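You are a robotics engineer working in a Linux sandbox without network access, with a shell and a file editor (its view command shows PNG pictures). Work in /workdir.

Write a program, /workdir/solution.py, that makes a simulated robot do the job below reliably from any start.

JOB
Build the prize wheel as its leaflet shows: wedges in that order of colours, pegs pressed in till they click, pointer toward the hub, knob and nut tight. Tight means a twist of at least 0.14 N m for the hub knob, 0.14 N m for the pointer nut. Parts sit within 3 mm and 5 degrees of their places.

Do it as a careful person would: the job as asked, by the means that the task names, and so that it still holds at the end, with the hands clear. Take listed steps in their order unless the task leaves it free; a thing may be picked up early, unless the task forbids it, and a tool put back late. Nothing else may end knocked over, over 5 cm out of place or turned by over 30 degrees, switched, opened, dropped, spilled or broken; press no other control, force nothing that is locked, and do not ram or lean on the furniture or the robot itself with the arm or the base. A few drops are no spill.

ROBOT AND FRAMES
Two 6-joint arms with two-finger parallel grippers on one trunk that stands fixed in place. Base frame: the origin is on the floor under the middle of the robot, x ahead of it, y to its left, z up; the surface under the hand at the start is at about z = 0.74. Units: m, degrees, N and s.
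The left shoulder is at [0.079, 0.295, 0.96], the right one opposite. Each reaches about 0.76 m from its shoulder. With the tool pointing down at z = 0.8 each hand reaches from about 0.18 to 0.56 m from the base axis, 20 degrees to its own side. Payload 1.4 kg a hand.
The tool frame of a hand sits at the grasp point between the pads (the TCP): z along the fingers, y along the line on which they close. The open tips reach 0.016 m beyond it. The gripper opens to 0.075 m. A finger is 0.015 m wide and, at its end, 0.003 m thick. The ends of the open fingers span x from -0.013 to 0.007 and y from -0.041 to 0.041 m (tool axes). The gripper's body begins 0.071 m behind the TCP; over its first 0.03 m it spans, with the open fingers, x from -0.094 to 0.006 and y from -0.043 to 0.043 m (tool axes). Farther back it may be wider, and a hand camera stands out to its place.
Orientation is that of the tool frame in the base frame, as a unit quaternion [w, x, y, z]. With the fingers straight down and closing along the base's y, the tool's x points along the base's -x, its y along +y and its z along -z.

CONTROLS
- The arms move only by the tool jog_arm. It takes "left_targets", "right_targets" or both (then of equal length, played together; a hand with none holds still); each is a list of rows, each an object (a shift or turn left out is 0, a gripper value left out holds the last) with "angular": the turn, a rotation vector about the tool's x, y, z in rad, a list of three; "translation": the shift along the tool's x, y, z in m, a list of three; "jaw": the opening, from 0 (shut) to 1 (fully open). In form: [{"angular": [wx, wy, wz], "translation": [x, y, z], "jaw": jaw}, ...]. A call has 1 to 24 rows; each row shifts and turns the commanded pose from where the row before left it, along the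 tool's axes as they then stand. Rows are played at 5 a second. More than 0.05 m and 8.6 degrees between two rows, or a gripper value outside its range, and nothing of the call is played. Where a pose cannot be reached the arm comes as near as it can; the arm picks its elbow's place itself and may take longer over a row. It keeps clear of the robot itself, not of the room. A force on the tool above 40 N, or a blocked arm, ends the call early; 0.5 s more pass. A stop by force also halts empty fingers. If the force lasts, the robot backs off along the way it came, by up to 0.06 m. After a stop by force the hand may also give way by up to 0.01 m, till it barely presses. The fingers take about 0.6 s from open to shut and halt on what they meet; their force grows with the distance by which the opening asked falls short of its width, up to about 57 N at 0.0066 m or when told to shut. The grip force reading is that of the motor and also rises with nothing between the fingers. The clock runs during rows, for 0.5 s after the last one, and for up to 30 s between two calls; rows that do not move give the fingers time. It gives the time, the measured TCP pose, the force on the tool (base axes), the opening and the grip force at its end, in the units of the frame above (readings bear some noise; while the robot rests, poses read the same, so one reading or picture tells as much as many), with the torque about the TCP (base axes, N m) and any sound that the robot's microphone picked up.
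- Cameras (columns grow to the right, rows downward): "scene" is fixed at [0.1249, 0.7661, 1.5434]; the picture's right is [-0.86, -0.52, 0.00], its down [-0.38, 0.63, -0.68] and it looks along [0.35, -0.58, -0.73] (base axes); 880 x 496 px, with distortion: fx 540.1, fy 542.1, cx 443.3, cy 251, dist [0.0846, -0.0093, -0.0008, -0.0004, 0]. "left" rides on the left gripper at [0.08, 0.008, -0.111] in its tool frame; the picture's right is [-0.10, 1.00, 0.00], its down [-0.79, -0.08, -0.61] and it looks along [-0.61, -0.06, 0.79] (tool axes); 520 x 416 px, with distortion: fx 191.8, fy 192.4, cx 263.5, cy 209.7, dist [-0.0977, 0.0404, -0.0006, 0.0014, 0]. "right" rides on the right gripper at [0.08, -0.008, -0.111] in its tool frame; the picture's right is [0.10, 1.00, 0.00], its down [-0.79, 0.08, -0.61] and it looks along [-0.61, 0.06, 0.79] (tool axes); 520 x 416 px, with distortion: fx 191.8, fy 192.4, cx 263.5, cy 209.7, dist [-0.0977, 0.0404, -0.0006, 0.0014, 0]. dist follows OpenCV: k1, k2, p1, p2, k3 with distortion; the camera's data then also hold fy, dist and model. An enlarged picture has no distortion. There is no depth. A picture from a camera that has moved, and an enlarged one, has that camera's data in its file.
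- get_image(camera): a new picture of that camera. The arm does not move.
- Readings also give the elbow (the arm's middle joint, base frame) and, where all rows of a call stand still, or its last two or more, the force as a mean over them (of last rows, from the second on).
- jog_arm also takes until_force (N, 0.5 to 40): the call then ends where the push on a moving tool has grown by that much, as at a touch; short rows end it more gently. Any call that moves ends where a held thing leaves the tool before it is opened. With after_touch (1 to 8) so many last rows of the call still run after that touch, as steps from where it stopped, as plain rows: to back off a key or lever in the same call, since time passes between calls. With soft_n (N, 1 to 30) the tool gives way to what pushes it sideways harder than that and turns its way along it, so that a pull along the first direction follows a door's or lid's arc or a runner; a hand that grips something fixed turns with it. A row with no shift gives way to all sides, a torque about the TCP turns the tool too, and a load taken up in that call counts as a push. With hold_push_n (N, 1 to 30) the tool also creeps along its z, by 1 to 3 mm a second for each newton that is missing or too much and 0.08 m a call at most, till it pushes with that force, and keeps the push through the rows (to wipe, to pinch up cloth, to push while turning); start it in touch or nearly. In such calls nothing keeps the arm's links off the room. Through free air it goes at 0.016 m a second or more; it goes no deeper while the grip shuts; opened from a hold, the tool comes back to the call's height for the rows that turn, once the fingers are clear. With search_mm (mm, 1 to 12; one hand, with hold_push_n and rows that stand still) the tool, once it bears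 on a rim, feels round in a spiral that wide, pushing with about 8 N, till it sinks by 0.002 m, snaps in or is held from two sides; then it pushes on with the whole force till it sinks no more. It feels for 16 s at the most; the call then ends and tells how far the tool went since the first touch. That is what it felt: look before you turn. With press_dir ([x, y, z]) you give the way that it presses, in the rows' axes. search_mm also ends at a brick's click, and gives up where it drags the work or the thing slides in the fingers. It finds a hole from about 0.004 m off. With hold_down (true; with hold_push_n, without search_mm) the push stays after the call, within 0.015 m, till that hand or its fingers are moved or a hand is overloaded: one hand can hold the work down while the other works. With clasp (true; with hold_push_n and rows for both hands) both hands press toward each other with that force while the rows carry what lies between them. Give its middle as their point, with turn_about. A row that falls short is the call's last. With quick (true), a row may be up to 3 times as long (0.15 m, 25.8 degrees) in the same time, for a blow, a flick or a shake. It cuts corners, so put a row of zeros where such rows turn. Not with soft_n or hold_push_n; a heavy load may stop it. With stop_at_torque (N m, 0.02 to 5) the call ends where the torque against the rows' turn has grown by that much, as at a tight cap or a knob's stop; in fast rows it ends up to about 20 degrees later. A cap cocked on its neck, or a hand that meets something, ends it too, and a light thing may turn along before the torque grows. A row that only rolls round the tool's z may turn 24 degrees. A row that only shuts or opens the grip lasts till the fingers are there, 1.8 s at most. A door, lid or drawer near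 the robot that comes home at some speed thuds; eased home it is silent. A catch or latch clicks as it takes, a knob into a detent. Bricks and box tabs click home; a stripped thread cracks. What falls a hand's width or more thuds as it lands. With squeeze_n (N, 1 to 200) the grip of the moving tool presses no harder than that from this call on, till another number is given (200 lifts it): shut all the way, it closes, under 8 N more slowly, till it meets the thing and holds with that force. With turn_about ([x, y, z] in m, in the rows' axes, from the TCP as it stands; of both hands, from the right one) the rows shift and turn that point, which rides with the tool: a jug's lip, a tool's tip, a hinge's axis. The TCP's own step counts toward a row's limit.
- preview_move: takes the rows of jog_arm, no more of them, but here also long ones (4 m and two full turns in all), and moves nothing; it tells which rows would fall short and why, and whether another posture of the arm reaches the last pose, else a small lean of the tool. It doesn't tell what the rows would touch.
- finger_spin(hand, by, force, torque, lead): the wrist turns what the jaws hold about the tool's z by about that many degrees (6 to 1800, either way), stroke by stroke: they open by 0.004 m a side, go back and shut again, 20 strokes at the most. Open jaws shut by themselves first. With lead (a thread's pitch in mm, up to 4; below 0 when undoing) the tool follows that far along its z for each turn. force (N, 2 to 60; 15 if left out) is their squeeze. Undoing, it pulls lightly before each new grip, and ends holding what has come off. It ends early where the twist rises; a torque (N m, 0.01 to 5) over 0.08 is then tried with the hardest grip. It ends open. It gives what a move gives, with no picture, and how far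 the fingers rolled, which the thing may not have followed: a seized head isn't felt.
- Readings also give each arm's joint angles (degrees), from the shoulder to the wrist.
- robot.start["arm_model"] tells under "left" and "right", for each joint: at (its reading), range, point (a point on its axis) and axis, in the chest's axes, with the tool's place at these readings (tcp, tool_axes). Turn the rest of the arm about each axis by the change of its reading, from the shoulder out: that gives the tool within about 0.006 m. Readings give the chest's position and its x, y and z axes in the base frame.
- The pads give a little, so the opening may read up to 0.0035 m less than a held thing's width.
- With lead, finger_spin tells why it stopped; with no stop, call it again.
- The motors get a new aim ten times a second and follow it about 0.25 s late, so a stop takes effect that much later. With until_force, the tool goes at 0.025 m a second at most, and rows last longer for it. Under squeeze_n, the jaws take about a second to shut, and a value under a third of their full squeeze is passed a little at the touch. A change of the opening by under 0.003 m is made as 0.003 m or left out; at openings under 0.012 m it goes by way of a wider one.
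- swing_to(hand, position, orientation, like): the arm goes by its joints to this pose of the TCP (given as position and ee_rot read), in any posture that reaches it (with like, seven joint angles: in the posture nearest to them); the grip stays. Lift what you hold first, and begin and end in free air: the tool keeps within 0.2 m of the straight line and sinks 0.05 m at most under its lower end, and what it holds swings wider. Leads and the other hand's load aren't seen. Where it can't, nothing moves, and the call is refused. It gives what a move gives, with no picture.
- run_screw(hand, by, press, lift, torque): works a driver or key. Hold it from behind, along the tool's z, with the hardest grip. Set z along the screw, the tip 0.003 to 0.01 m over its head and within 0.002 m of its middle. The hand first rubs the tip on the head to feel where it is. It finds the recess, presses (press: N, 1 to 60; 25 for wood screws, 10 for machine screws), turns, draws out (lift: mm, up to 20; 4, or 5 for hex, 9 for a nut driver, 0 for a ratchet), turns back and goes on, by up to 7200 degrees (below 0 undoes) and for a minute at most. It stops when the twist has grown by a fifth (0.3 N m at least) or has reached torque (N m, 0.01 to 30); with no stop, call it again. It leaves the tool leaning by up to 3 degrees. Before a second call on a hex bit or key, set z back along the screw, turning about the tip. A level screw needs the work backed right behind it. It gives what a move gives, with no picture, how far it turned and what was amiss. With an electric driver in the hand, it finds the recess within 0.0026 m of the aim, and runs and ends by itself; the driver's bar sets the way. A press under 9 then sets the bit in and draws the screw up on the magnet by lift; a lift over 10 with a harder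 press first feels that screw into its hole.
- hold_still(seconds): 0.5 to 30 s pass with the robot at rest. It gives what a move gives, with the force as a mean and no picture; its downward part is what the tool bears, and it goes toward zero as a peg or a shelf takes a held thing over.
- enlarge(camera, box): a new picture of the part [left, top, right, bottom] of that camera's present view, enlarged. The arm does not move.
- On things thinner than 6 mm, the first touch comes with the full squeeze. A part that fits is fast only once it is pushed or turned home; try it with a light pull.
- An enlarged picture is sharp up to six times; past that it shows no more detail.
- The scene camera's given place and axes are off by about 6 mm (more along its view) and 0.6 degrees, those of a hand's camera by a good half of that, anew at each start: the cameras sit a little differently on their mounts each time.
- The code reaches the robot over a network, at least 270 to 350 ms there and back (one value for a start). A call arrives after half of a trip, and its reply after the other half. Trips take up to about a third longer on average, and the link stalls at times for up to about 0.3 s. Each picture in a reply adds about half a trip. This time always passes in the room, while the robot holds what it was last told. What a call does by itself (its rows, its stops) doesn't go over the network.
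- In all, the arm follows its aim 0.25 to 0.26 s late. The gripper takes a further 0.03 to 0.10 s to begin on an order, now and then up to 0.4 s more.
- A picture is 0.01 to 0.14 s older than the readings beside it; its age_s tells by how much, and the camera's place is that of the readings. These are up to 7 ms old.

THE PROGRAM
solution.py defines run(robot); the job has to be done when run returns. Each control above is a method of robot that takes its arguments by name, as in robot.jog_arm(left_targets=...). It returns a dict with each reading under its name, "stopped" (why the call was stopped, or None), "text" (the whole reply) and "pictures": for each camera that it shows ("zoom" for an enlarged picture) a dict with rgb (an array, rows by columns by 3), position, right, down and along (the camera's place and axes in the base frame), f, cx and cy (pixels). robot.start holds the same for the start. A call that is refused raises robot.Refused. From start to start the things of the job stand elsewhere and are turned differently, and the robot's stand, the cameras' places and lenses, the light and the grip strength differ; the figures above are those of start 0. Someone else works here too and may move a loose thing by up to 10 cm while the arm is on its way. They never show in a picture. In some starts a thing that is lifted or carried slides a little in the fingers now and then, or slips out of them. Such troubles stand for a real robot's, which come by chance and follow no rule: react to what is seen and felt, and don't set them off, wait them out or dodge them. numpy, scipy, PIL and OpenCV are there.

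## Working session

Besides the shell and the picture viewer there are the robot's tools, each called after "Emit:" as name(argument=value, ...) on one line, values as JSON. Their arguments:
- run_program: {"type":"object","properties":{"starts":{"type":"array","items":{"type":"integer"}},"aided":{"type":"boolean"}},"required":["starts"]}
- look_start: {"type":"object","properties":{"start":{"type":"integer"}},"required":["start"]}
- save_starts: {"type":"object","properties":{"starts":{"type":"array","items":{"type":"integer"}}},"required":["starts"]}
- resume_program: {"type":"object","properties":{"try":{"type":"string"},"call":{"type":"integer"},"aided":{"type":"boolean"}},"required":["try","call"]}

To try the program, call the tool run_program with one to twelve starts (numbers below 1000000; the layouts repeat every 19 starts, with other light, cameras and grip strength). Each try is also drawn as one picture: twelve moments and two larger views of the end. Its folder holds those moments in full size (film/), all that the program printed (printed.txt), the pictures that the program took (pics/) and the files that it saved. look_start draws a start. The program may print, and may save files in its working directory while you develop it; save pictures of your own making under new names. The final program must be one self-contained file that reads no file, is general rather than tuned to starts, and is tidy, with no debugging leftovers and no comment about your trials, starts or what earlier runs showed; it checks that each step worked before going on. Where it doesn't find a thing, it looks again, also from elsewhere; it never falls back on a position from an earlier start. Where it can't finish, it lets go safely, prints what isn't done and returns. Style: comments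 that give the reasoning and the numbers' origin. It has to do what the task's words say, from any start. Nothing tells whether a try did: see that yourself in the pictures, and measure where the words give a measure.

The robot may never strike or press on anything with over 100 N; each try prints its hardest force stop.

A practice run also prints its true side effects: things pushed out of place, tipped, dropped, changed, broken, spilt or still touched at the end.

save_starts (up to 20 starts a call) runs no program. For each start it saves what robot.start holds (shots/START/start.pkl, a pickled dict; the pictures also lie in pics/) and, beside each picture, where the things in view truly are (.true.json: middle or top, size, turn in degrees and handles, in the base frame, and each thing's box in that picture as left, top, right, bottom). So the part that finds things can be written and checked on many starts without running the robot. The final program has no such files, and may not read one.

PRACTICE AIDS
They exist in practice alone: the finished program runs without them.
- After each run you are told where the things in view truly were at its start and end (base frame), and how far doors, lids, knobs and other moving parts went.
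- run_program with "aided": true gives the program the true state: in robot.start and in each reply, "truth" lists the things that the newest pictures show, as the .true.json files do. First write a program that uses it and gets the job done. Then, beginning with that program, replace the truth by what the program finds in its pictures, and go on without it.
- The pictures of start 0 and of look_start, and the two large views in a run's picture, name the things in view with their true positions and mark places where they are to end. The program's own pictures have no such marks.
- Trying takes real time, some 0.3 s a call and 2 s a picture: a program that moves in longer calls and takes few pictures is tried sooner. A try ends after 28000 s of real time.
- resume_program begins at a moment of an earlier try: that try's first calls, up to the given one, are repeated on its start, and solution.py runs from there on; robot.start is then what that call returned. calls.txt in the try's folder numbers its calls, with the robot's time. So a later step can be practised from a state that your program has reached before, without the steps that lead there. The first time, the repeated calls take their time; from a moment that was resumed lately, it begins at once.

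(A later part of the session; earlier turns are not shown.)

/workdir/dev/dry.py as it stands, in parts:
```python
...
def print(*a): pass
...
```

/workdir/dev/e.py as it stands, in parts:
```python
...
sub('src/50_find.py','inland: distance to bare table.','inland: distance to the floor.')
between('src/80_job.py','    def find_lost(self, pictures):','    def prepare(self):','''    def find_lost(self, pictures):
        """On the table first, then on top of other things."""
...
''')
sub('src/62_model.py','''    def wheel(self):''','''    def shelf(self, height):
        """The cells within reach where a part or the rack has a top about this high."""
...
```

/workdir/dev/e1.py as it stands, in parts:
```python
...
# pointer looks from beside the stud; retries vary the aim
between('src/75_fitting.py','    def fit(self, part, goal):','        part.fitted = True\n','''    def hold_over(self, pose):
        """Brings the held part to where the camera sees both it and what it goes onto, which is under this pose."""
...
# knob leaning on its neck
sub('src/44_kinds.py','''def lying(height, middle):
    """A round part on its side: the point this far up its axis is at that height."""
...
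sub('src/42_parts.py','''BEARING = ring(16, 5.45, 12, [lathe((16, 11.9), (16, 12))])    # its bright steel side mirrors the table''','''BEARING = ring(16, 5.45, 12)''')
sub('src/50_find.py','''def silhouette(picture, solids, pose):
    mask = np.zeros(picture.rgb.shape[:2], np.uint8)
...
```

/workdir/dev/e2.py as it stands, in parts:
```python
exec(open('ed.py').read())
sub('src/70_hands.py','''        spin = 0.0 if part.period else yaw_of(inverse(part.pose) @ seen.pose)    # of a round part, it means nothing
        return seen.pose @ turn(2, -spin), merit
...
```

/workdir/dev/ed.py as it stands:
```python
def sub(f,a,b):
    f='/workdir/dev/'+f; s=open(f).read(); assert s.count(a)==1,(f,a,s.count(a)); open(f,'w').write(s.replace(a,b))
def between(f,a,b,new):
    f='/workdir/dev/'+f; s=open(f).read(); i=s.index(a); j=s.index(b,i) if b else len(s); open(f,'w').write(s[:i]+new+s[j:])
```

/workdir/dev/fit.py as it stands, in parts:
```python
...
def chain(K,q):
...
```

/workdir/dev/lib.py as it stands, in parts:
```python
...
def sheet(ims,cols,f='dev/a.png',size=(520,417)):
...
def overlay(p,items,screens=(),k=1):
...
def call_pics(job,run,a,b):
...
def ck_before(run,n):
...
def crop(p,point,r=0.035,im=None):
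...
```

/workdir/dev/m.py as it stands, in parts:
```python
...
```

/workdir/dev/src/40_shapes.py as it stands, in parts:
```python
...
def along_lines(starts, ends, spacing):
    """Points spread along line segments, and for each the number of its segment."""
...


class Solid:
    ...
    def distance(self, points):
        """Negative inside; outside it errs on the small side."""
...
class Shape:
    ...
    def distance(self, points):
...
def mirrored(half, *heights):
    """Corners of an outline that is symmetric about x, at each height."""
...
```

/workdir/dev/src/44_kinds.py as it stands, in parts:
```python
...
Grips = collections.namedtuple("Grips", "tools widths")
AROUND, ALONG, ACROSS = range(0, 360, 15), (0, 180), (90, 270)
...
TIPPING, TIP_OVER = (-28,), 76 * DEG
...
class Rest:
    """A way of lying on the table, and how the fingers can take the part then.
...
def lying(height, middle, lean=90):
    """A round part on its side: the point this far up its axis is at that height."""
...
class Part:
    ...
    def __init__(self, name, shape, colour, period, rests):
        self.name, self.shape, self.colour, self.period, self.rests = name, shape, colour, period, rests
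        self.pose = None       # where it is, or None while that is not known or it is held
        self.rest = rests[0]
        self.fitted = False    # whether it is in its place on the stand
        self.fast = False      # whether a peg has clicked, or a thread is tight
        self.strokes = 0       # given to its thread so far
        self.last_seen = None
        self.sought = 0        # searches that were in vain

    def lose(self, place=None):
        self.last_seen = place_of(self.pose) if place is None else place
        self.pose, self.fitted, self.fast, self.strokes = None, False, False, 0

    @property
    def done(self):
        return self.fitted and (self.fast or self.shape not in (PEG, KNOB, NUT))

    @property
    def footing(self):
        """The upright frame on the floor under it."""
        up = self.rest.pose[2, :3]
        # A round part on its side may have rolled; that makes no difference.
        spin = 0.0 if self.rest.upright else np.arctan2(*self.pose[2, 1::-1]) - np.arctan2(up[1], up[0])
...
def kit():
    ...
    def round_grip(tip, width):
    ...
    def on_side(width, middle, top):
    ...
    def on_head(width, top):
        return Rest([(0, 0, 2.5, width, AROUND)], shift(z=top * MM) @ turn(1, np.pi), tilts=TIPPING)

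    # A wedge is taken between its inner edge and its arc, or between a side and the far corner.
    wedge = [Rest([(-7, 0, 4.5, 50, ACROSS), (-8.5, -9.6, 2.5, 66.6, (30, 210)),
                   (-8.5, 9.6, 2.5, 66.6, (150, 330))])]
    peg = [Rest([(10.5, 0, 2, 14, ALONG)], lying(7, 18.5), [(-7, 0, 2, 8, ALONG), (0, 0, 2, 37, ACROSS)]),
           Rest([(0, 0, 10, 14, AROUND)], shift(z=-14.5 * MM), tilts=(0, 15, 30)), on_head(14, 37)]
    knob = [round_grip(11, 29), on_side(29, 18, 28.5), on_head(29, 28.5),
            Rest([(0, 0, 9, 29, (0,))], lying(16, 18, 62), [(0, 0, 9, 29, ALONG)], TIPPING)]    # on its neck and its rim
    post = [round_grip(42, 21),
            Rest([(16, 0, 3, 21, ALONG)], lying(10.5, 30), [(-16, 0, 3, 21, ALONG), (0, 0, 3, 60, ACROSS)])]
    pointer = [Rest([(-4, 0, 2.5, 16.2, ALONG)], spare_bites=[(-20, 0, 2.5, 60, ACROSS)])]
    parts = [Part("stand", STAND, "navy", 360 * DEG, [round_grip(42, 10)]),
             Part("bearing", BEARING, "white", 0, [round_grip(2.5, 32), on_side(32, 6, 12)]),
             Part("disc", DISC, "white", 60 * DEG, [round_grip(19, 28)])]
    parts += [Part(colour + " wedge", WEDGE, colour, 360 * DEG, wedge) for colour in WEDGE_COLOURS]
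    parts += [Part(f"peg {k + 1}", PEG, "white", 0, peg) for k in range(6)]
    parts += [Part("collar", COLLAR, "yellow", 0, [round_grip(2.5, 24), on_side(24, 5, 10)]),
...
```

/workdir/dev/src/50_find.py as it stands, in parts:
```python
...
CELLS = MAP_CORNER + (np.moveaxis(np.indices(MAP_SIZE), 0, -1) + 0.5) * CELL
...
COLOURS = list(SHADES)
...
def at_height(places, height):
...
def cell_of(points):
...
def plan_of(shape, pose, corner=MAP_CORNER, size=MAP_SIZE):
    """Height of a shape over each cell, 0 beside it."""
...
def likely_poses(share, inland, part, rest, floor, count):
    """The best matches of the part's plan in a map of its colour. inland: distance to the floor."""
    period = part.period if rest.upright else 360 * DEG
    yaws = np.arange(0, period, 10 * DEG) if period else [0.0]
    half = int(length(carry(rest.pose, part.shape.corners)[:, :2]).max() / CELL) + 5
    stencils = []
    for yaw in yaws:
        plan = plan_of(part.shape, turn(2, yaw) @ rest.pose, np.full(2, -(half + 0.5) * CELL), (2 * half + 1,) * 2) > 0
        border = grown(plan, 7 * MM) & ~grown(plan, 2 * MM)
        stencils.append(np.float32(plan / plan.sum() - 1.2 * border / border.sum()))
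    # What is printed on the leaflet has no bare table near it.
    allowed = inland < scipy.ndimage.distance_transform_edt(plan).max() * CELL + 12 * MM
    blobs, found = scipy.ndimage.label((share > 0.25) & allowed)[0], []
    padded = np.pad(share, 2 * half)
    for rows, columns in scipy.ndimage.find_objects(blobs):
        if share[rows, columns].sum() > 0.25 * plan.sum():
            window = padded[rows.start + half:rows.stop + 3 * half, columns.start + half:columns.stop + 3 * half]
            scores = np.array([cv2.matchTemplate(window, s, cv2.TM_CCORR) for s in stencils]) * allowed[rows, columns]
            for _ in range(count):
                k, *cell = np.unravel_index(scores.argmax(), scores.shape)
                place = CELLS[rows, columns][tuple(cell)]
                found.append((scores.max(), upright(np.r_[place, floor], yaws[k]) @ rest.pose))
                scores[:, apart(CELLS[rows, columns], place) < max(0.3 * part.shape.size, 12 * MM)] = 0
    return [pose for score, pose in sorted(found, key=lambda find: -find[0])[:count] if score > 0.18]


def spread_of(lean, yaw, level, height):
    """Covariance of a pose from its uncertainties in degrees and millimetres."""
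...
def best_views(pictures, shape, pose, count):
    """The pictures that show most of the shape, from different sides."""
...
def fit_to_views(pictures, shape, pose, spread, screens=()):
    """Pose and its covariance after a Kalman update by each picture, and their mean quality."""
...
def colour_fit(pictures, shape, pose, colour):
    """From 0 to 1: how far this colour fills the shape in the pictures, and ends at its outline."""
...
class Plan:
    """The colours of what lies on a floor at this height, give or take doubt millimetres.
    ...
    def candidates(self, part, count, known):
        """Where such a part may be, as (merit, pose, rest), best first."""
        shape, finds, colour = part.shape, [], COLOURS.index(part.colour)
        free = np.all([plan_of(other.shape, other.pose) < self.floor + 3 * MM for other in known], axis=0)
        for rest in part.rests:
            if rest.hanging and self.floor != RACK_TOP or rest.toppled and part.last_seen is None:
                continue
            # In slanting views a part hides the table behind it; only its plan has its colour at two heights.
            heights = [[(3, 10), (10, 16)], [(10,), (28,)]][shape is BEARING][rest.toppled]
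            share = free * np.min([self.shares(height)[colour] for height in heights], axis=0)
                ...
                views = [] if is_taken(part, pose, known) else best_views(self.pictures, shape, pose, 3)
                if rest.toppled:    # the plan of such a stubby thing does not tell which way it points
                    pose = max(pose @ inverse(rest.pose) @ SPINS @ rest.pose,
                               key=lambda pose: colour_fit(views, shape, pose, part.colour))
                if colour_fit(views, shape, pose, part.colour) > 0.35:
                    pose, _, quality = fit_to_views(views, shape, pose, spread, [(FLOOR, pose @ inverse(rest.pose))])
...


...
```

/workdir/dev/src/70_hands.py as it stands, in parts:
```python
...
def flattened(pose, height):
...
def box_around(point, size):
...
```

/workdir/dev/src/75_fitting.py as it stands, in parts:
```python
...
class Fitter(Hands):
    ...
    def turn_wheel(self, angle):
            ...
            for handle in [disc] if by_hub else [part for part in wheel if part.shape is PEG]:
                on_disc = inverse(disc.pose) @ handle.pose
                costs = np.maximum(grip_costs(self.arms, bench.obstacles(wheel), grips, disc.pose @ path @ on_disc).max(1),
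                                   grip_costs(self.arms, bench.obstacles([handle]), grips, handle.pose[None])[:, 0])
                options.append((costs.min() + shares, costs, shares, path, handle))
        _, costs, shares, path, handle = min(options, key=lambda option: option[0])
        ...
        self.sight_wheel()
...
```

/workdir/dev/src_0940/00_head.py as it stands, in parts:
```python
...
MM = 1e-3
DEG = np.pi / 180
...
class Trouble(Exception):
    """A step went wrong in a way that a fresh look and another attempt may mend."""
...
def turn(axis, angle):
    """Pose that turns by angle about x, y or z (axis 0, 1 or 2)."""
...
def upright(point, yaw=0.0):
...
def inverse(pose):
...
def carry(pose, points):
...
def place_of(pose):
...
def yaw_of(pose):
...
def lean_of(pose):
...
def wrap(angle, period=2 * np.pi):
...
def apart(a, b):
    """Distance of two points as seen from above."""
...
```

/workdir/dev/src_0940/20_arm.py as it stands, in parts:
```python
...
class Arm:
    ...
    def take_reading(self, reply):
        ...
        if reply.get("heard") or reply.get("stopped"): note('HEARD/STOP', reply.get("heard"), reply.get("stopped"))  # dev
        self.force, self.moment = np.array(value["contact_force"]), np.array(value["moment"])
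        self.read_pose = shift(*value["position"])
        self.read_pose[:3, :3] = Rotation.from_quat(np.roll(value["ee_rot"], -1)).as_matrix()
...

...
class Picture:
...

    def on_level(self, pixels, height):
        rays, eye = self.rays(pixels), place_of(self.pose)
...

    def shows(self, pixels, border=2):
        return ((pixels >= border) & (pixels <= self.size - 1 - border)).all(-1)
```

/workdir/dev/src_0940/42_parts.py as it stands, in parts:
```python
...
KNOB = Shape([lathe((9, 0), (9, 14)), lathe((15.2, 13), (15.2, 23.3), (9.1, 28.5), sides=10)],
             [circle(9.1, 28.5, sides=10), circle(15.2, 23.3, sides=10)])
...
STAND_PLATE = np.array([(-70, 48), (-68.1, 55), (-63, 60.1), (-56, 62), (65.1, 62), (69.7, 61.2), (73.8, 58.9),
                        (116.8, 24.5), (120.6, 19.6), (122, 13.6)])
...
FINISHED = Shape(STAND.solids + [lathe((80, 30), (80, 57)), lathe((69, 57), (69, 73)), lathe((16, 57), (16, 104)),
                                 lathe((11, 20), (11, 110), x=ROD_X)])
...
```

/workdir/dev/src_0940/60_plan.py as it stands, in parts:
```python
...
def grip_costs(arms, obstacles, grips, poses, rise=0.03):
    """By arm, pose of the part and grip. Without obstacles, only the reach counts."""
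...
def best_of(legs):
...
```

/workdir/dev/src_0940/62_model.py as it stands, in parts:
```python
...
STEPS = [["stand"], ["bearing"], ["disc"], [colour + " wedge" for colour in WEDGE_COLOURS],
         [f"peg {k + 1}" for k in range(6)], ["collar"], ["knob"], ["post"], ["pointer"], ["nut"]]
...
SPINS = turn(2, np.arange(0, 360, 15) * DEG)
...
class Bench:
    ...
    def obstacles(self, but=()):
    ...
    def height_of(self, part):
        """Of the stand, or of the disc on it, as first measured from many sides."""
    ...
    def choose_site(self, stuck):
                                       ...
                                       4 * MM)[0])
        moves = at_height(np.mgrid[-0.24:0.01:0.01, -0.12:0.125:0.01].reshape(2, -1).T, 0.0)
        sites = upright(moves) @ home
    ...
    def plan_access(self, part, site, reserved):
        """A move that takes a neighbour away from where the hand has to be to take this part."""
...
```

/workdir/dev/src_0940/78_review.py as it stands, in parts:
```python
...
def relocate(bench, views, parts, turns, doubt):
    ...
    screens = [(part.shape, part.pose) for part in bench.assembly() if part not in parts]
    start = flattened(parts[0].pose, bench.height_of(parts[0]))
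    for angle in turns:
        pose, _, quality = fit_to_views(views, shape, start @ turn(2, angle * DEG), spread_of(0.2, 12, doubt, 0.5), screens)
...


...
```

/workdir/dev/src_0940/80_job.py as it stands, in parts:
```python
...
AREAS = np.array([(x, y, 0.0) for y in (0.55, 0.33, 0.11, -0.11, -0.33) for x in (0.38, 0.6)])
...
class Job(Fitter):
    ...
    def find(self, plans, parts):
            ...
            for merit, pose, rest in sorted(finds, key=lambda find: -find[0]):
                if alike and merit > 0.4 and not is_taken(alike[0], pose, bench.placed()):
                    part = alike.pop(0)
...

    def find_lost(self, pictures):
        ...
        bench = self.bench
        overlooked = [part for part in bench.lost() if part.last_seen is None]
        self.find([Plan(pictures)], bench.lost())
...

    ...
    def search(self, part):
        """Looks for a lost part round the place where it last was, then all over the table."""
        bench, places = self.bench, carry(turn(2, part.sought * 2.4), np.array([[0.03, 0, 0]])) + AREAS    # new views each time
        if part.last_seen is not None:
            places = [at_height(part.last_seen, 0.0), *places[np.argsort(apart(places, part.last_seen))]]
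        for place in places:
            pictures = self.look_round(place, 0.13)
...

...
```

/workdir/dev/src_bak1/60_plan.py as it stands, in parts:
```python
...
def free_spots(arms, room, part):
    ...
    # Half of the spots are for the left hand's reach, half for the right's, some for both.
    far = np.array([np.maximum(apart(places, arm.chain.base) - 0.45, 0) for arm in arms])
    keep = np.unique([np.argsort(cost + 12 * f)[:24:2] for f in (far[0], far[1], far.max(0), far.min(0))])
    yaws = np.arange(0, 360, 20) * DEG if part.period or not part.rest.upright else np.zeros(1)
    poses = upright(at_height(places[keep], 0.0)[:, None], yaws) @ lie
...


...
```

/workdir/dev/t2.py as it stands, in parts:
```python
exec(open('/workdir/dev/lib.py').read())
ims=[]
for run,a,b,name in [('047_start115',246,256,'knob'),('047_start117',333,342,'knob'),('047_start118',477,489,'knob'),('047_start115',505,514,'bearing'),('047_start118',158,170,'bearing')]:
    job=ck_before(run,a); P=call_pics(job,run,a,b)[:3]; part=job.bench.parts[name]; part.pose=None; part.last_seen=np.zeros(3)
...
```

View /workdir/dev/a.png

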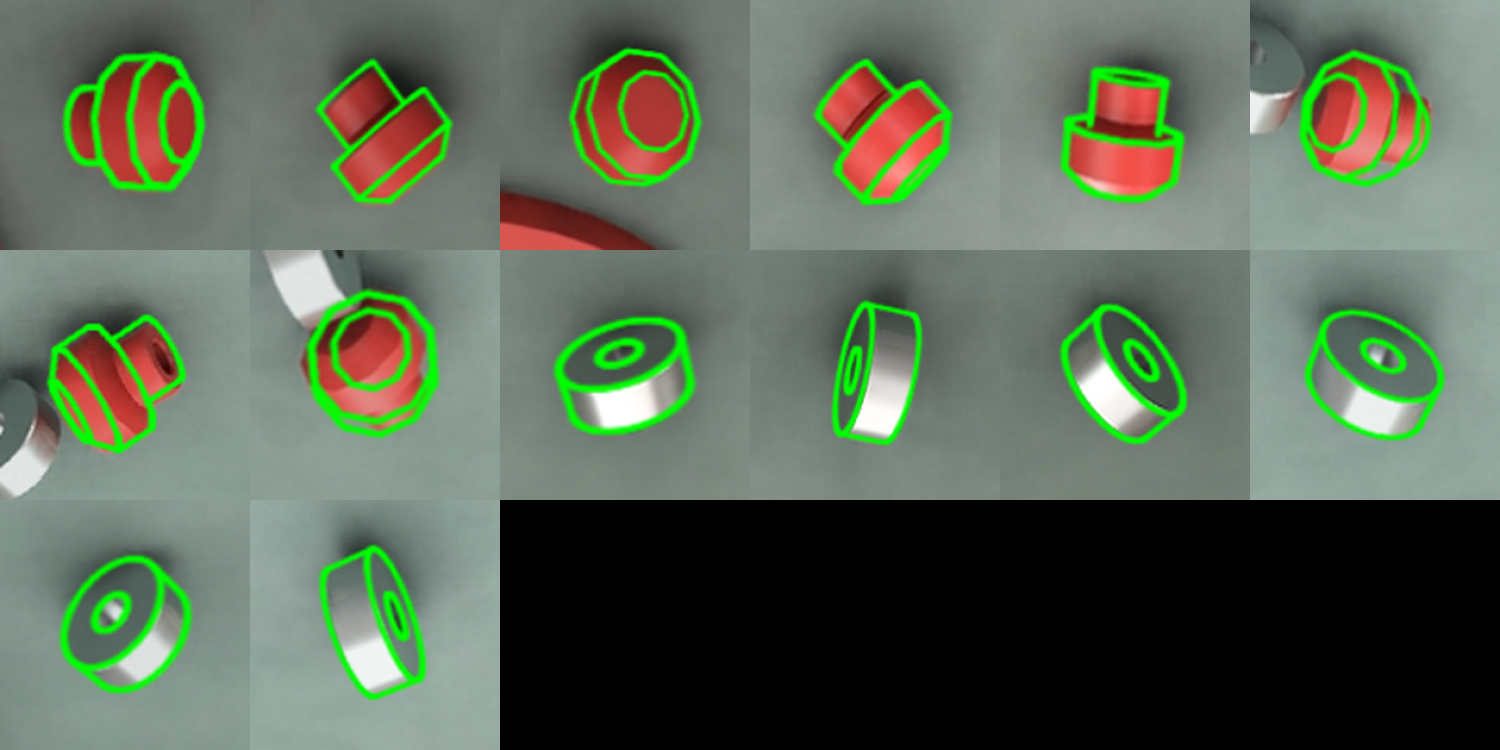

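```bash
cd /workdir/dev; cat > t3.py <<'EOF'
exec(open('/workdir/dev/lib.py').read())
run,a,b,name='047_start118',477,489,'knob'
job=ck_before(run,a); P=call_pics(job,run,a,b)[:3]; part=job.bench.parts[name]; part.pose=None; part.last_seen=np.zeros(3)
pl=Plan(P); c=COLOURS.index('red'); rest=part.rests[1]
share=np.minimum(pl.shares(10)[c],pl.shares(16)[c])
for pose in likely_poses(share,pl.inland,part,rest,0,5):
    f=pose@inverse(rest.pose); print(place_of(f)/MM,yaw_of(f)/DEG,colour_fit(P,KNOB,pose,'red'))
res=[]
for yaw in range(0,360,30):
    pose=upright([.567,.094,0],yaw*DEG)@rest.pose
    p,_,q=fit_to_views(P,KNOB,pose,spread_of(6,20,2.5,2))
    res.append((q*colour_fit(P,KNOB,p,'red'),q,p,yaw))
res.sort(key=lambda r:-r[0])
for m,q,p,y in res[:4]: print(m,q,y,place_of(p)/MM,lean_of(p)/DEG,np.arctan2(p[1,2],p[0,2])/DEG,carry(p,np.array([[0,0,.018]]))/MM)
pose=res[0][2]
ims=[crop(p,carry(pose,part.shape.corners).mean(0),0.03,overlay(p,[(part.shape,pose)])) for p in P]+[crop(p,carry(pose,part.shape.corners).mean(0),0.03) for p in P]
i,j=cell_of(place_of(pose)); ims.append(np.repeat(np.uint8(255*share[i-25:i+25,j-25:j+25])[...,None],3,2))
sheet(ims,4,'/workdir/dev/a.png',(300,300))
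EOF
python3 t3.py
```

```text
[573.  95.   0.] -20.000000000000043 0.9091254413453784
[721.  55.   0.] 180.0 0.5665143031679948
[559.  89.   0.] 160.0 0.6146925808096935
[715.  69.   0.] 119.99999999999999 0.5273378648546401
[563. 107.   0.] 160.0 0.6199017296310096
0.6108223082199976 0.6500630155955457 210 [581.183 105.924  14.206] 90.45392931152101 -137.8760958958292 [[567.833  93.852  14.064]]
0.6056630229307864 0.6419310576029339 240 [580.787 106.228  14.53 ] 90.3701808998245 -137.7015046504308 [[567.473  94.114  14.414]]
0.29854347689960775 0.3167540699230295 180 [582.771 102.05   11.127] 70.11821435269104 -160.52207036433737 [[566.812  96.406  17.249]]
0.2981427995339583 0.38794034037845043 30 [552.675  82.041  14.937] 91.0649798236601 39.31058879047504 [[566.599  93.442  14.602]]
```

View /workdir/dev/a.png

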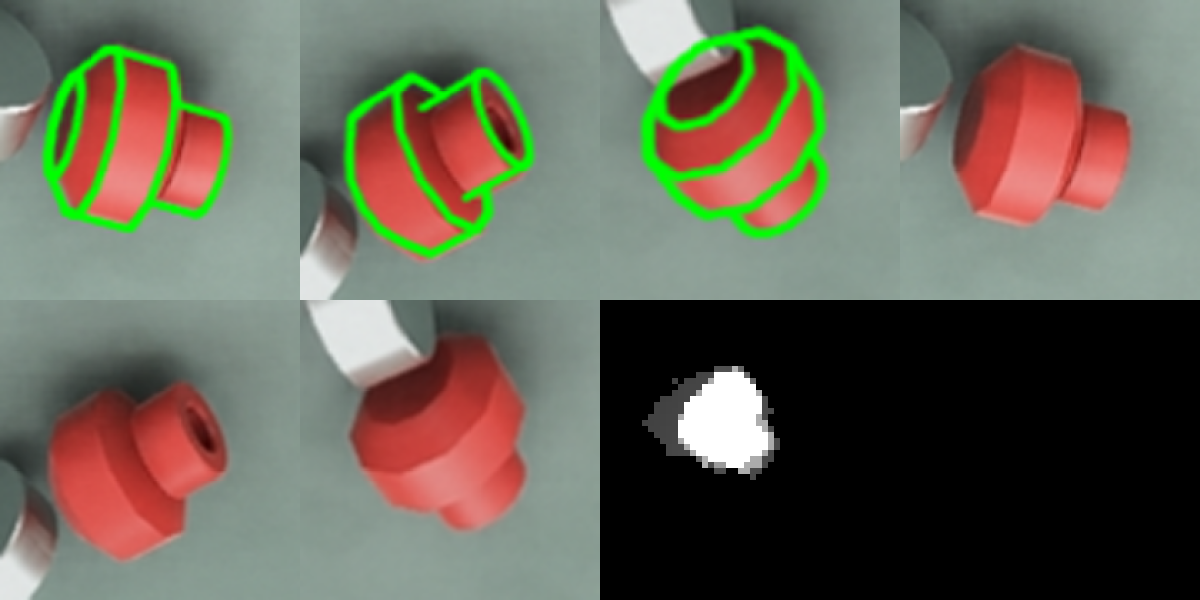

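```bash
cd /workdir/dev; cat > e3.py <<'EOF'
exec(open('ed.py').read())
sub('src/50_find.py','''                if rest.toppled:    # the plan of such a stubby thing does not tell which way it points
                    pose = max(pose @ inverse(rest.pose) @ SPINS @ rest.pose,
                               key=lambda pose: colour_fit(views, shape, pose, part.colour))
''','')
sub('src/50_find.py','''    yaws = np.arange(0, period, 10 * DEG) if period else [0.0]
''','''    yaws = np.arange(0, period or DEG, 10 * DEG)
''')
sub('src/50_find.py','''                scores[:, apart(CELLS[rows, columns], place) < max(0.3 * part.shape.size, 12 * MM)] = 0
''','''                # The plan of a stubby thing on its side leaves in doubt which way it points.
                alike = np.abs(wrap(yaws - yaws[k])) < (45 if rest.toppled else 360) * DEG
                scores[alike] *= apart(CELLS[rows, columns], place) > max(0.3 * part.shape.size, 12 * MM)
''')
EOF
python3 e3.py; python3 t2.py; cat stock.py
```

```text
047_start115 knob 3 2.0s [('0.64', [521.0, -217.0, 6.0], 3, 62), ('0.28', [518.0, -219.0, 13.0], 1, 89), ('0.27', [532.0, -207.0, 7.0], 3, 61), ('0.26', [518.0, -202.0, -2.0], 0, 0), ('0.26', [511.0, -193.0, 8.0], 3, 62)]
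047_start117 knob 2 1.3s [('0.66', [503.0, -106.0, 6.0], 3, 63), ('0.34', [505.0, -92.0, -4.0], 0, 0), ('0.32', [502.0, -107.0, 11.0], 1, 89), ('0.29', [520.0, -96.0, 14.0], 1, 89), ('0.28', [513.0, -83.0, 8.0], 3, 62)]
047_start118 knob 3 2.0s [('0.60', [581.0, 106.0, 14.0], 1, 90), ('0.32', [580.0, 107.0, 14.0], 1, 90), ('0.31', [582.0, 102.0, 10.0], 3, 62), ('0.29', [555.0, 83.0, 12.0], 1, 89), ('0.26', [582.0, 89.0, 7.0], 3, 62)]
047_start115 bearing 3 0.8s [('0.57', [535.0, 408.0, 14.0], 1, 89), ('0.55', [524.0, 404.0, 14.0], 1, 90), ('0.15', [523.0, 259.0, 17.0], 1, 89), ('0.12', [535.0, 411.0, 0.0], 0, 0), ('0.11', [532.0, 249.0, 17.0], 1, 92)]
047_start118 bearing 3 0.7s [('0.54', [543.0, 69.0, 16.0], 1, 90), ('0.30', [712.0, 183.0, 0.0], 0, 0), ('0.19', [709.0, 87.0, 0.0], 0, 0), ('0.11', [551.0, 71.0, 0.0], 0, 0), ('0.10', [592.0, 271.0, 16.0], 1, 90)]
exec(open('dev/dry.py').read().split("if __name__")[0])
for s in map(int,sys.argv[1:]):
    r,arms,P=survey_of(s);job=Job.__new__(Job);job.arms=arms;B=job.bench=Bench(arms);t=time.time();job.take_stock(P)
    old=load(f'dev/found/{s}.pkl')[1];old={k:(v[0] if isinstance(v,tuple) else v) for k,v in old.items()}
    odd=[(p.name,p.pose is not None and (place_of(p.pose)/MM).round()) for p in B.parts.values() if p.pose is None or min(length(place_of(p.pose)-place_of(T)) for T in old.values() if T is not None)>.004]
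    print_(s,'t%.0f'%(time.time()-t),odd,flush=True)
    for a in arms: a.robot=None;a.reply=None
    save(f'dev/found/{s}.pkl',(arms,{k:(p.pose,p.rests.index(p.rest)) for k,p in B.parts.items()},B.inside,B.fixtures));cv2.imwrite(f'dev/map{s}.png',mapof(B,s))
```

```bash
cd /workdir/dev; cat > e3.py <<'EOF'
exec(open('ed.py').read())
between('src/44_kinds.py','        self.last_seen = None\n','    @property\n    def done','''        self.lost_at = []      # the places where it went missing
        self.sought = 0        # searches that were in vain since then

    def lose(self, place=None):
        self.lost_at.append(place_of(self.pose) if place is None else place)
        self.pose, self.fitted, self.fast, self.strokes, self.sought = None, False, False, 0, 0

    def merit_needed(self, pose):
        """For a find to count. Corners of other things reach 0.5, so the first search for a part that
        went missing asks for that much; and for more at a place where it has been missed before."""
        missed = sum(apart(place, place_of(pose)) < 10 * MM for place in self.lost_at)
        return (0.5 if self.lost_at and not self.sought else 0.4) + 0.1 * missed

''')
sub('src/50_find.py','rest.toppled and part.last_seen is None','rest.toppled and not part.lost_at')
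sub('src/80_job.py','if alike and merit > 0.4 and not','if alike and merit > alike[0].merit_needed(pose) and not')
sub('src/80_job.py','if part.last_seen is None]','if not part.lost_at]')
between('src/80_job.py','        bench, places = self.bench, carry(turn(2, part.sought','        for place in places:','''        # Each search is a little off the one before, for new views.
        bench, places = self.bench, AREAS + 0.03 * turn(2, 2.4 * (part.sought + len(part.lost_at)))[:3, 0]
        if part.lost_at:
            places = [at_height(part.lost_at[-1], 0.0), *places[np.argsort(apart(places, part.lost_at[-1]))]]
''')
EOF
python3 e3.py; grep -n last_seen src/*.py *.py | grep -v "^e\|^t"; sed -i 's/part.last_seen=np.zeros(3)/part.lost_at=[np.zeros(3)]/' t2.py; python3 t2.py | cut -c1-100; cd ..; nproc; (for s in "0 1 2 3 4" "5 6 7 8 9" "10 11 12 13 14" "15 16 17 18"; do OMP_NUM_THREADS=1 python3 dev/stock.py $s & done; wait)
```

```text
047_start115 knob 3 2.2s [('0.64', [521.0, -217.0, 6.0], 3, 62), ('0.28', [518.0, -219.0, 13.0], 1, 
047_start117 knob 2 1.5s [('0.66', [503.0, -106.0, 6.0], 3, 63), ('0.34', [505.0, -92.0, -4.0], 0, 0
047_start118 knob 3 2.1s [('0.60', [581.0, 106.0, 14.0], 1, 90), ('0.32', [580.0, 107.0, 14.0], 1, 9
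047_start115 bearing 3 0.9s [('0.57', [535.0, 408.0, 14.0], 1, 89), ('0.55', [524.0, 404.0, 14.0], 1
047_start118 bearing 3 0.7s [('0.54', [543.0, 69.0, 16.0], 1, 90), ('0.30', [712.0, 183.0, 0.0], 0, 
2
15 t33 []
0 t35 []
10 t36 []
5 t37 []
1 t30 []
16 t42 []
6 t42 []
11 t47 []
7 t36 []
17 t40 []
2 t51 []
12 t38 []
8 t36 []
18 t37 []
3 t41 []
13 t36 []
14 t23 []
9 t30 []
4 t25 []
```

```bash
cd /workdir; cat > dev/final.py <<'EOF'
"""builds the final file (no dev lines) and lints it"""
import glob,ast,sys,collections,builtins
src='\n\n\n'.join(open(f).read().rstrip('\n') for f in sorted(glob.glob('/workdir/dev/src/*.py')))+'\n'
src=''.join(l for l in src.splitlines(True) if not l.rstrip().endswith('# dev'))
tree=ast.parse(src); open(sys.argv[1] if len(sys.argv)>1 else '/workdir/solution.py','w').write(src)
loads=collections.Counter(n.id for n in ast.walk(tree) if isinstance(n,ast.Name) and isinstance(n.ctx,ast.Load))
attrs=collections.Counter(n.attr for n in ast.walk(tree) if isinstance(n,ast.Attribute) and isinstance(n.ctx,ast.Load))
stores={n.id for n in ast.walk(tree) if isinstance(n,ast.Name) and isinstance(n.ctx,ast.Store)}|{n.name for n in ast.walk(tree) if isinstance(n,(ast.FunctionDef,ast.ClassDef))}|{n.arg for n in ast.walk(tree) if isinstance(n,ast.arg)}|{n.name for n in ast.walk(tree) if isinstance(n,ast.ExceptHandler)}
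for n in ast.walk(tree):
    if isinstance(n,(ast.Import,ast.ImportFrom)):
        for a in n.names:
            k=(a.asname or a.name).split('.')[0]; stores.add(k)
            if not loads[k]: print('unused import',k)
print('undefined',[k for k in loads if k not in stores and not hasattr(builtins,k)])
for n in tree.body:
    if isinstance(n,ast.Assign):
        for t in ast.walk(n):
            if isinstance(t,ast.Name) and isinstance(t.ctx,ast.Store) and not loads[t.id]: print('unused global',t.id)
for n in ast.walk(tree):
    if isinstance(n,(ast.FunctionDef,ast.ClassDef)) and not loads[n.name] and not attrs[n.name] and not n.name.startswith('__'): print('unused def',n.name)
    if isinstance(n,ast.Attribute) and isinstance(n.ctx,ast.Store) and not attrs[n.attr]: print('unused attr',n.attr,n.lineno)
    if isinstance(n,ast.FunctionDef):
        L={m.id for m in ast.walk(n) if isinstance(m,ast.Name) and isinstance(m.ctx,ast.Load)}
        for k in {m.id for m in ast.walk(n) if isinstance(m,ast.Name) and isinstance(m.ctx,ast.Store)}|{m.arg for m in ast.walk(n) if isinstance(m,ast.arg)}:
            if k not in L and k not in('_','self'): print('unused local',n.name,k)
print(len(src.splitlines()),'lines; long:',[(i+1,len(l)) for i,l in enumerate(src.splitlines()) if len(l)>120])
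EOF
python3 dev/final.py /tmp/final.py; (OMP_NUM_THREADS=1 Q=1 python3 dev/dry.py 0.1 1 1 3 5 & OMP_NUM_THREADS=1 Q=1 TOPPLE=1 python3 dev/dry.py 0.15 2 2 7 & wait) 2>&1 | cut -c1-220 | tail -30
```

```text
undefined []
unused local colour_fit count
unused def on_level
unused attr force 254
2476 lines; long: [(323, 135), (866, 121), (1191, 121), (1398, 124), (1422, 128), (1475, 123), (1581, 122), (1610, 123), (1751, 124), (2150, 123), (2185, 124), (2353, 125), (2383, 121), (2406, 127)]
2 OK t32 [41. -4.] 48 
1 OK t35 [41. -8.] 33 
3 OK t29 [39. -4.] 32 
7 OK t33 [35. -4.] 55 
5 OK t38 [ 46. -10.] 33 
```

```bash
cd /workdir; grep -n on_level dev/*.py | grep -v "^dev/[et]" | head -3; python3 - <<'EOF'
L=open('/tmp/final.py').read().splitlines()
for i,l in enumerate(L):
    if len(l)>120: print(i+1,l)
EOF
```

```text
323                 raise Trouble(f"the {self.side} arm was stopped at {self.reply['t']:.0f} s: {self.reply['stopped'] or 'out of reach'}")
866             Rest([(0, 0, 9, 29, (0,))], lying(16, 18, 62), [(0, 0, 9, 29, ALONG)], TIPPING)]    # on its neck and its rim
1191     return any(other.shape.distance(carry(inverse(other.pose), core))[0] < (6 if other.colour == part.colour else 4) * MM
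1398     far, keep = np.array([np.maximum(apart(places, arm.chain.base) - 0.45, 0) for arm in arms]), np.zeros(len(places), bool)
1422         down, up = start + grip_costs(arms, obstacles, held, poses[these]), grip_costs(arms, obstacles, rest.firm, poses[these])
1475         return next(filter(None, ([self.parts[name] for name in step if not self.parts[name].done] for step in STEPS)), [])
1581                 finish = grip_costs(self.arms, obstacles, Grips(firm.tools[:1], firm.widths[:1]), goals) + prices[:, None]
1610         edge = carry(home, along_lines(*np.array([mirrored(STAND_PLATE, 0), np.roll(mirrored(STAND_PLATE, 0), 1, 0)]) * MM,
1751         picture = self.arm.picture(box_around(carry(part.pose, part.shape.corners).mean(0), 0.3 * part.shape.size + 6 * MM))
2150                 costs = np.maximum(grip_costs(self.arms, bench.obstacles(wheel), grips, disc.pose @ path @ on_disc).max(1),
2185         pose, _, quality = fit_to_views(views, shape, start @ turn(2, angle * DEG), spread_of(0.2, 12, doubt, 0.5), screens)
2353                 views = best_views(pictures, other.shape, other.pose, 3) if apart(place_of(other.pose), place) < 0.13 else []
2383             costs = grip_costs(self.arms, bench.obstacles([stand]), stand.rest.firm, np.array([stand.pose, site])).sum(1)
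2406                 leg = best_of(bench.plan_access(part, bench.stand.pose, plan_of(FINISHED, bench.stand.pose)) for part in parts)
```

```bash
cd /workdir/dev; cat > e3.py <<'EOF'
exec(open('ed.py').read())
between('src/20_arm.py','    def on_level(','    def shows(','')
sub('src/20_arm.py','''        self.force, self.moment = np.array(value["contact_force"]), np.array(value["moment"])
''','''        self.moment = np.array(value["moment"])
        self.force = np.array(value["contact_force"])  # dev
''')
sub('src/20_arm.py','''                raise Trouble(f"the {self.side} arm was stopped at {self.reply['t']:.0f} s: {self.reply['stopped'] or 'out of reach'}")
''','''                why = self.reply["stopped"] or "out of reach"
                raise Trouble(f"the {self.side} arm was stopped at {self.reply['t']:.0f} s: {why}")
''')
sub('src/44_kinds.py','''    knob = [round_grip(11, 29), on_side(29, 18, 28.5), on_head(29, 28.5),
            Rest([(0, 0, 9, 29, (0,))], lying(16, 18, 62), [(0, 0, 9, 29, ALONG)], TIPPING)]    # on its neck and its rim
''','''    on_neck = Rest([(0, 0, 9, 29, (0,))], lying(16, 18, 62), [(0, 0, 9, 29, ALONG)], TIPPING)
    knob = [round_grip(11, 29), on_side(29, 18, 28.5), on_head(29, 28.5), on_neck]
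''')
sub('src/50_find.py','''    return any(other.shape.distance(carry(inverse(other.pose), core))[0] < (6 if other.colour == part.colour else 4) * MM
               for other in others)''','''    return any(other.shape.distance(carry(inverse(other.pose), core))[0]
               < (6 if other.colour == part.colour else 4) * MM for other in others)''')
sub('src/60_plan.py','''    far, keep = np.array([np.maximum(apart(places, arm.chain.base) - 0.45, 0) for arm in arms]), np.zeros(len(places), bool)
''','''    far = np.array([np.maximum(apart(places, arm.chain.base) - 0.45, 0) for arm in arms])
    keep = np.zeros(len(places), bool)
''')
sub('src/60_plan.py','''        down, up = start + grip_costs(arms, obstacles, held, poses[these]), grip_costs(arms, obstacles, rest.firm, poses[these])
''','''        down = start + grip_costs(arms, obstacles, held, poses[these])
        up = grip_costs(arms, obstacles, rest.firm, poses[these])
''')
sub('src/62_model.py','''        return next(filter(None, ([self.parts[name] for name in step if not self.parts[name].done] for step in STEPS)), [])
''','''        left = ([self.parts[name] for name in step if not self.parts[name].done] for step in STEPS)
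        return next(filter(None, left), [])
''')
sub('src/62_model.py','''                finish = grip_costs(self.arms, obstacles, Grips(firm.tools[:1], firm.widths[:1]), goals) + prices[:, None]
''','''                first = Grips(firm.tools[:1], firm.widths[:1])
                finish = grip_costs(self.arms, obstacles, first, goals) + prices[:, None]
''')
between('src/62_model.py','        edge = carry(home, along_lines(','        moves = at_height','''        corners = carry(home, mirrored(STAND_PLATE, 0) * MM)
        edge = along_lines(corners, np.roll(corners, 1, 0), 4 * MM)[0]
''')
sub('src/70_hands.py','''        picture = self.arm.picture(box_around(carry(part.pose, part.shape.corners).mean(0), 0.3 * part.shape.size + 6 * MM))
''','''        middle = carry(part.pose, part.shape.corners).mean(0)
        picture = self.arm.picture(box_around(middle, 0.3 * part.shape.size + 6 * MM))
''')
between('src/75_fitting.py','                on_disc = inverse(disc.pose) @ handle.pose\n','                options.append','''                way = disc.pose @ path @ inverse(disc.pose) @ handle.pose
                costs = np.maximum(grip_costs(self.arms, bench.obstacles(wheel), grips, way).max(1),
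                                   grip_costs(self.arms, bench.obstacles([handle]), grips, way[:1])[:, 0])
''')
sub('src/78_review.py','''    start = flattened(parts[0].pose, bench.height_of(parts[0]))
''','''    start, spread = flattened(parts[0].pose, bench.height_of(parts[0])), spread_of(0.2, 12, doubt, 0.5)
''')
sub('src/78_review.py','start @ turn(2, angle * DEG), spread_of(0.2, 12, doubt, 0.5), screens)','start @ turn(2, angle * DEG), spread, screens)')
sub('src/80_job.py','''                views = best_views(pictures, other.shape, other.pose, 3) if apart(place_of(other.pose), place) < 0.13 else []
''','''                near = apart(place_of(other.pose), place) < 0.13
                views = best_views(pictures, other.shape, other.pose, 3) if near else []
''')
sub('src/80_job.py','''            costs = grip_costs(self.arms, bench.obstacles([stand]), stand.rest.firm, np.array([stand.pose, site])).sum(1)
''','''            ends = np.array([stand.pose, site])
            costs = grip_costs(self.arms, bench.obstacles([stand]), stand.rest.firm, ends).sum(1)
''')
sub('src/80_job.py','''                leg = best_of(bench.plan_access(part, bench.stand.pose, plan_of(FINISHED, bench.stand.pose)) for part in parts)
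''','''                site = bench.stand.pose
                leg = best_of(bench.plan_access(part, site, plan_of(FINISHED, site)) for part in parts)
''')
EOF
python3 e3.py; cd ..; python3 dev/final.py /tmp/final.py;  (OMP_NUM_THREADS=1 Q=1 python3 dev/dry.py 0.1 1 1 & OMP_NUM_THREADS=1 Q=1 TOPPLE=1 python3 dev/dry.py 0.15 2 2 & wait) 2>&1 | cut -c1-220 | tail; python3 dev/build.py dev/spy.py dev/drop2.py
```

```text
undefined []
unused local colour_fit count
2481 lines; long: []
2 OK t33 [41. -4.] 48 
1 OK t34 [41. -8.] 33 
```

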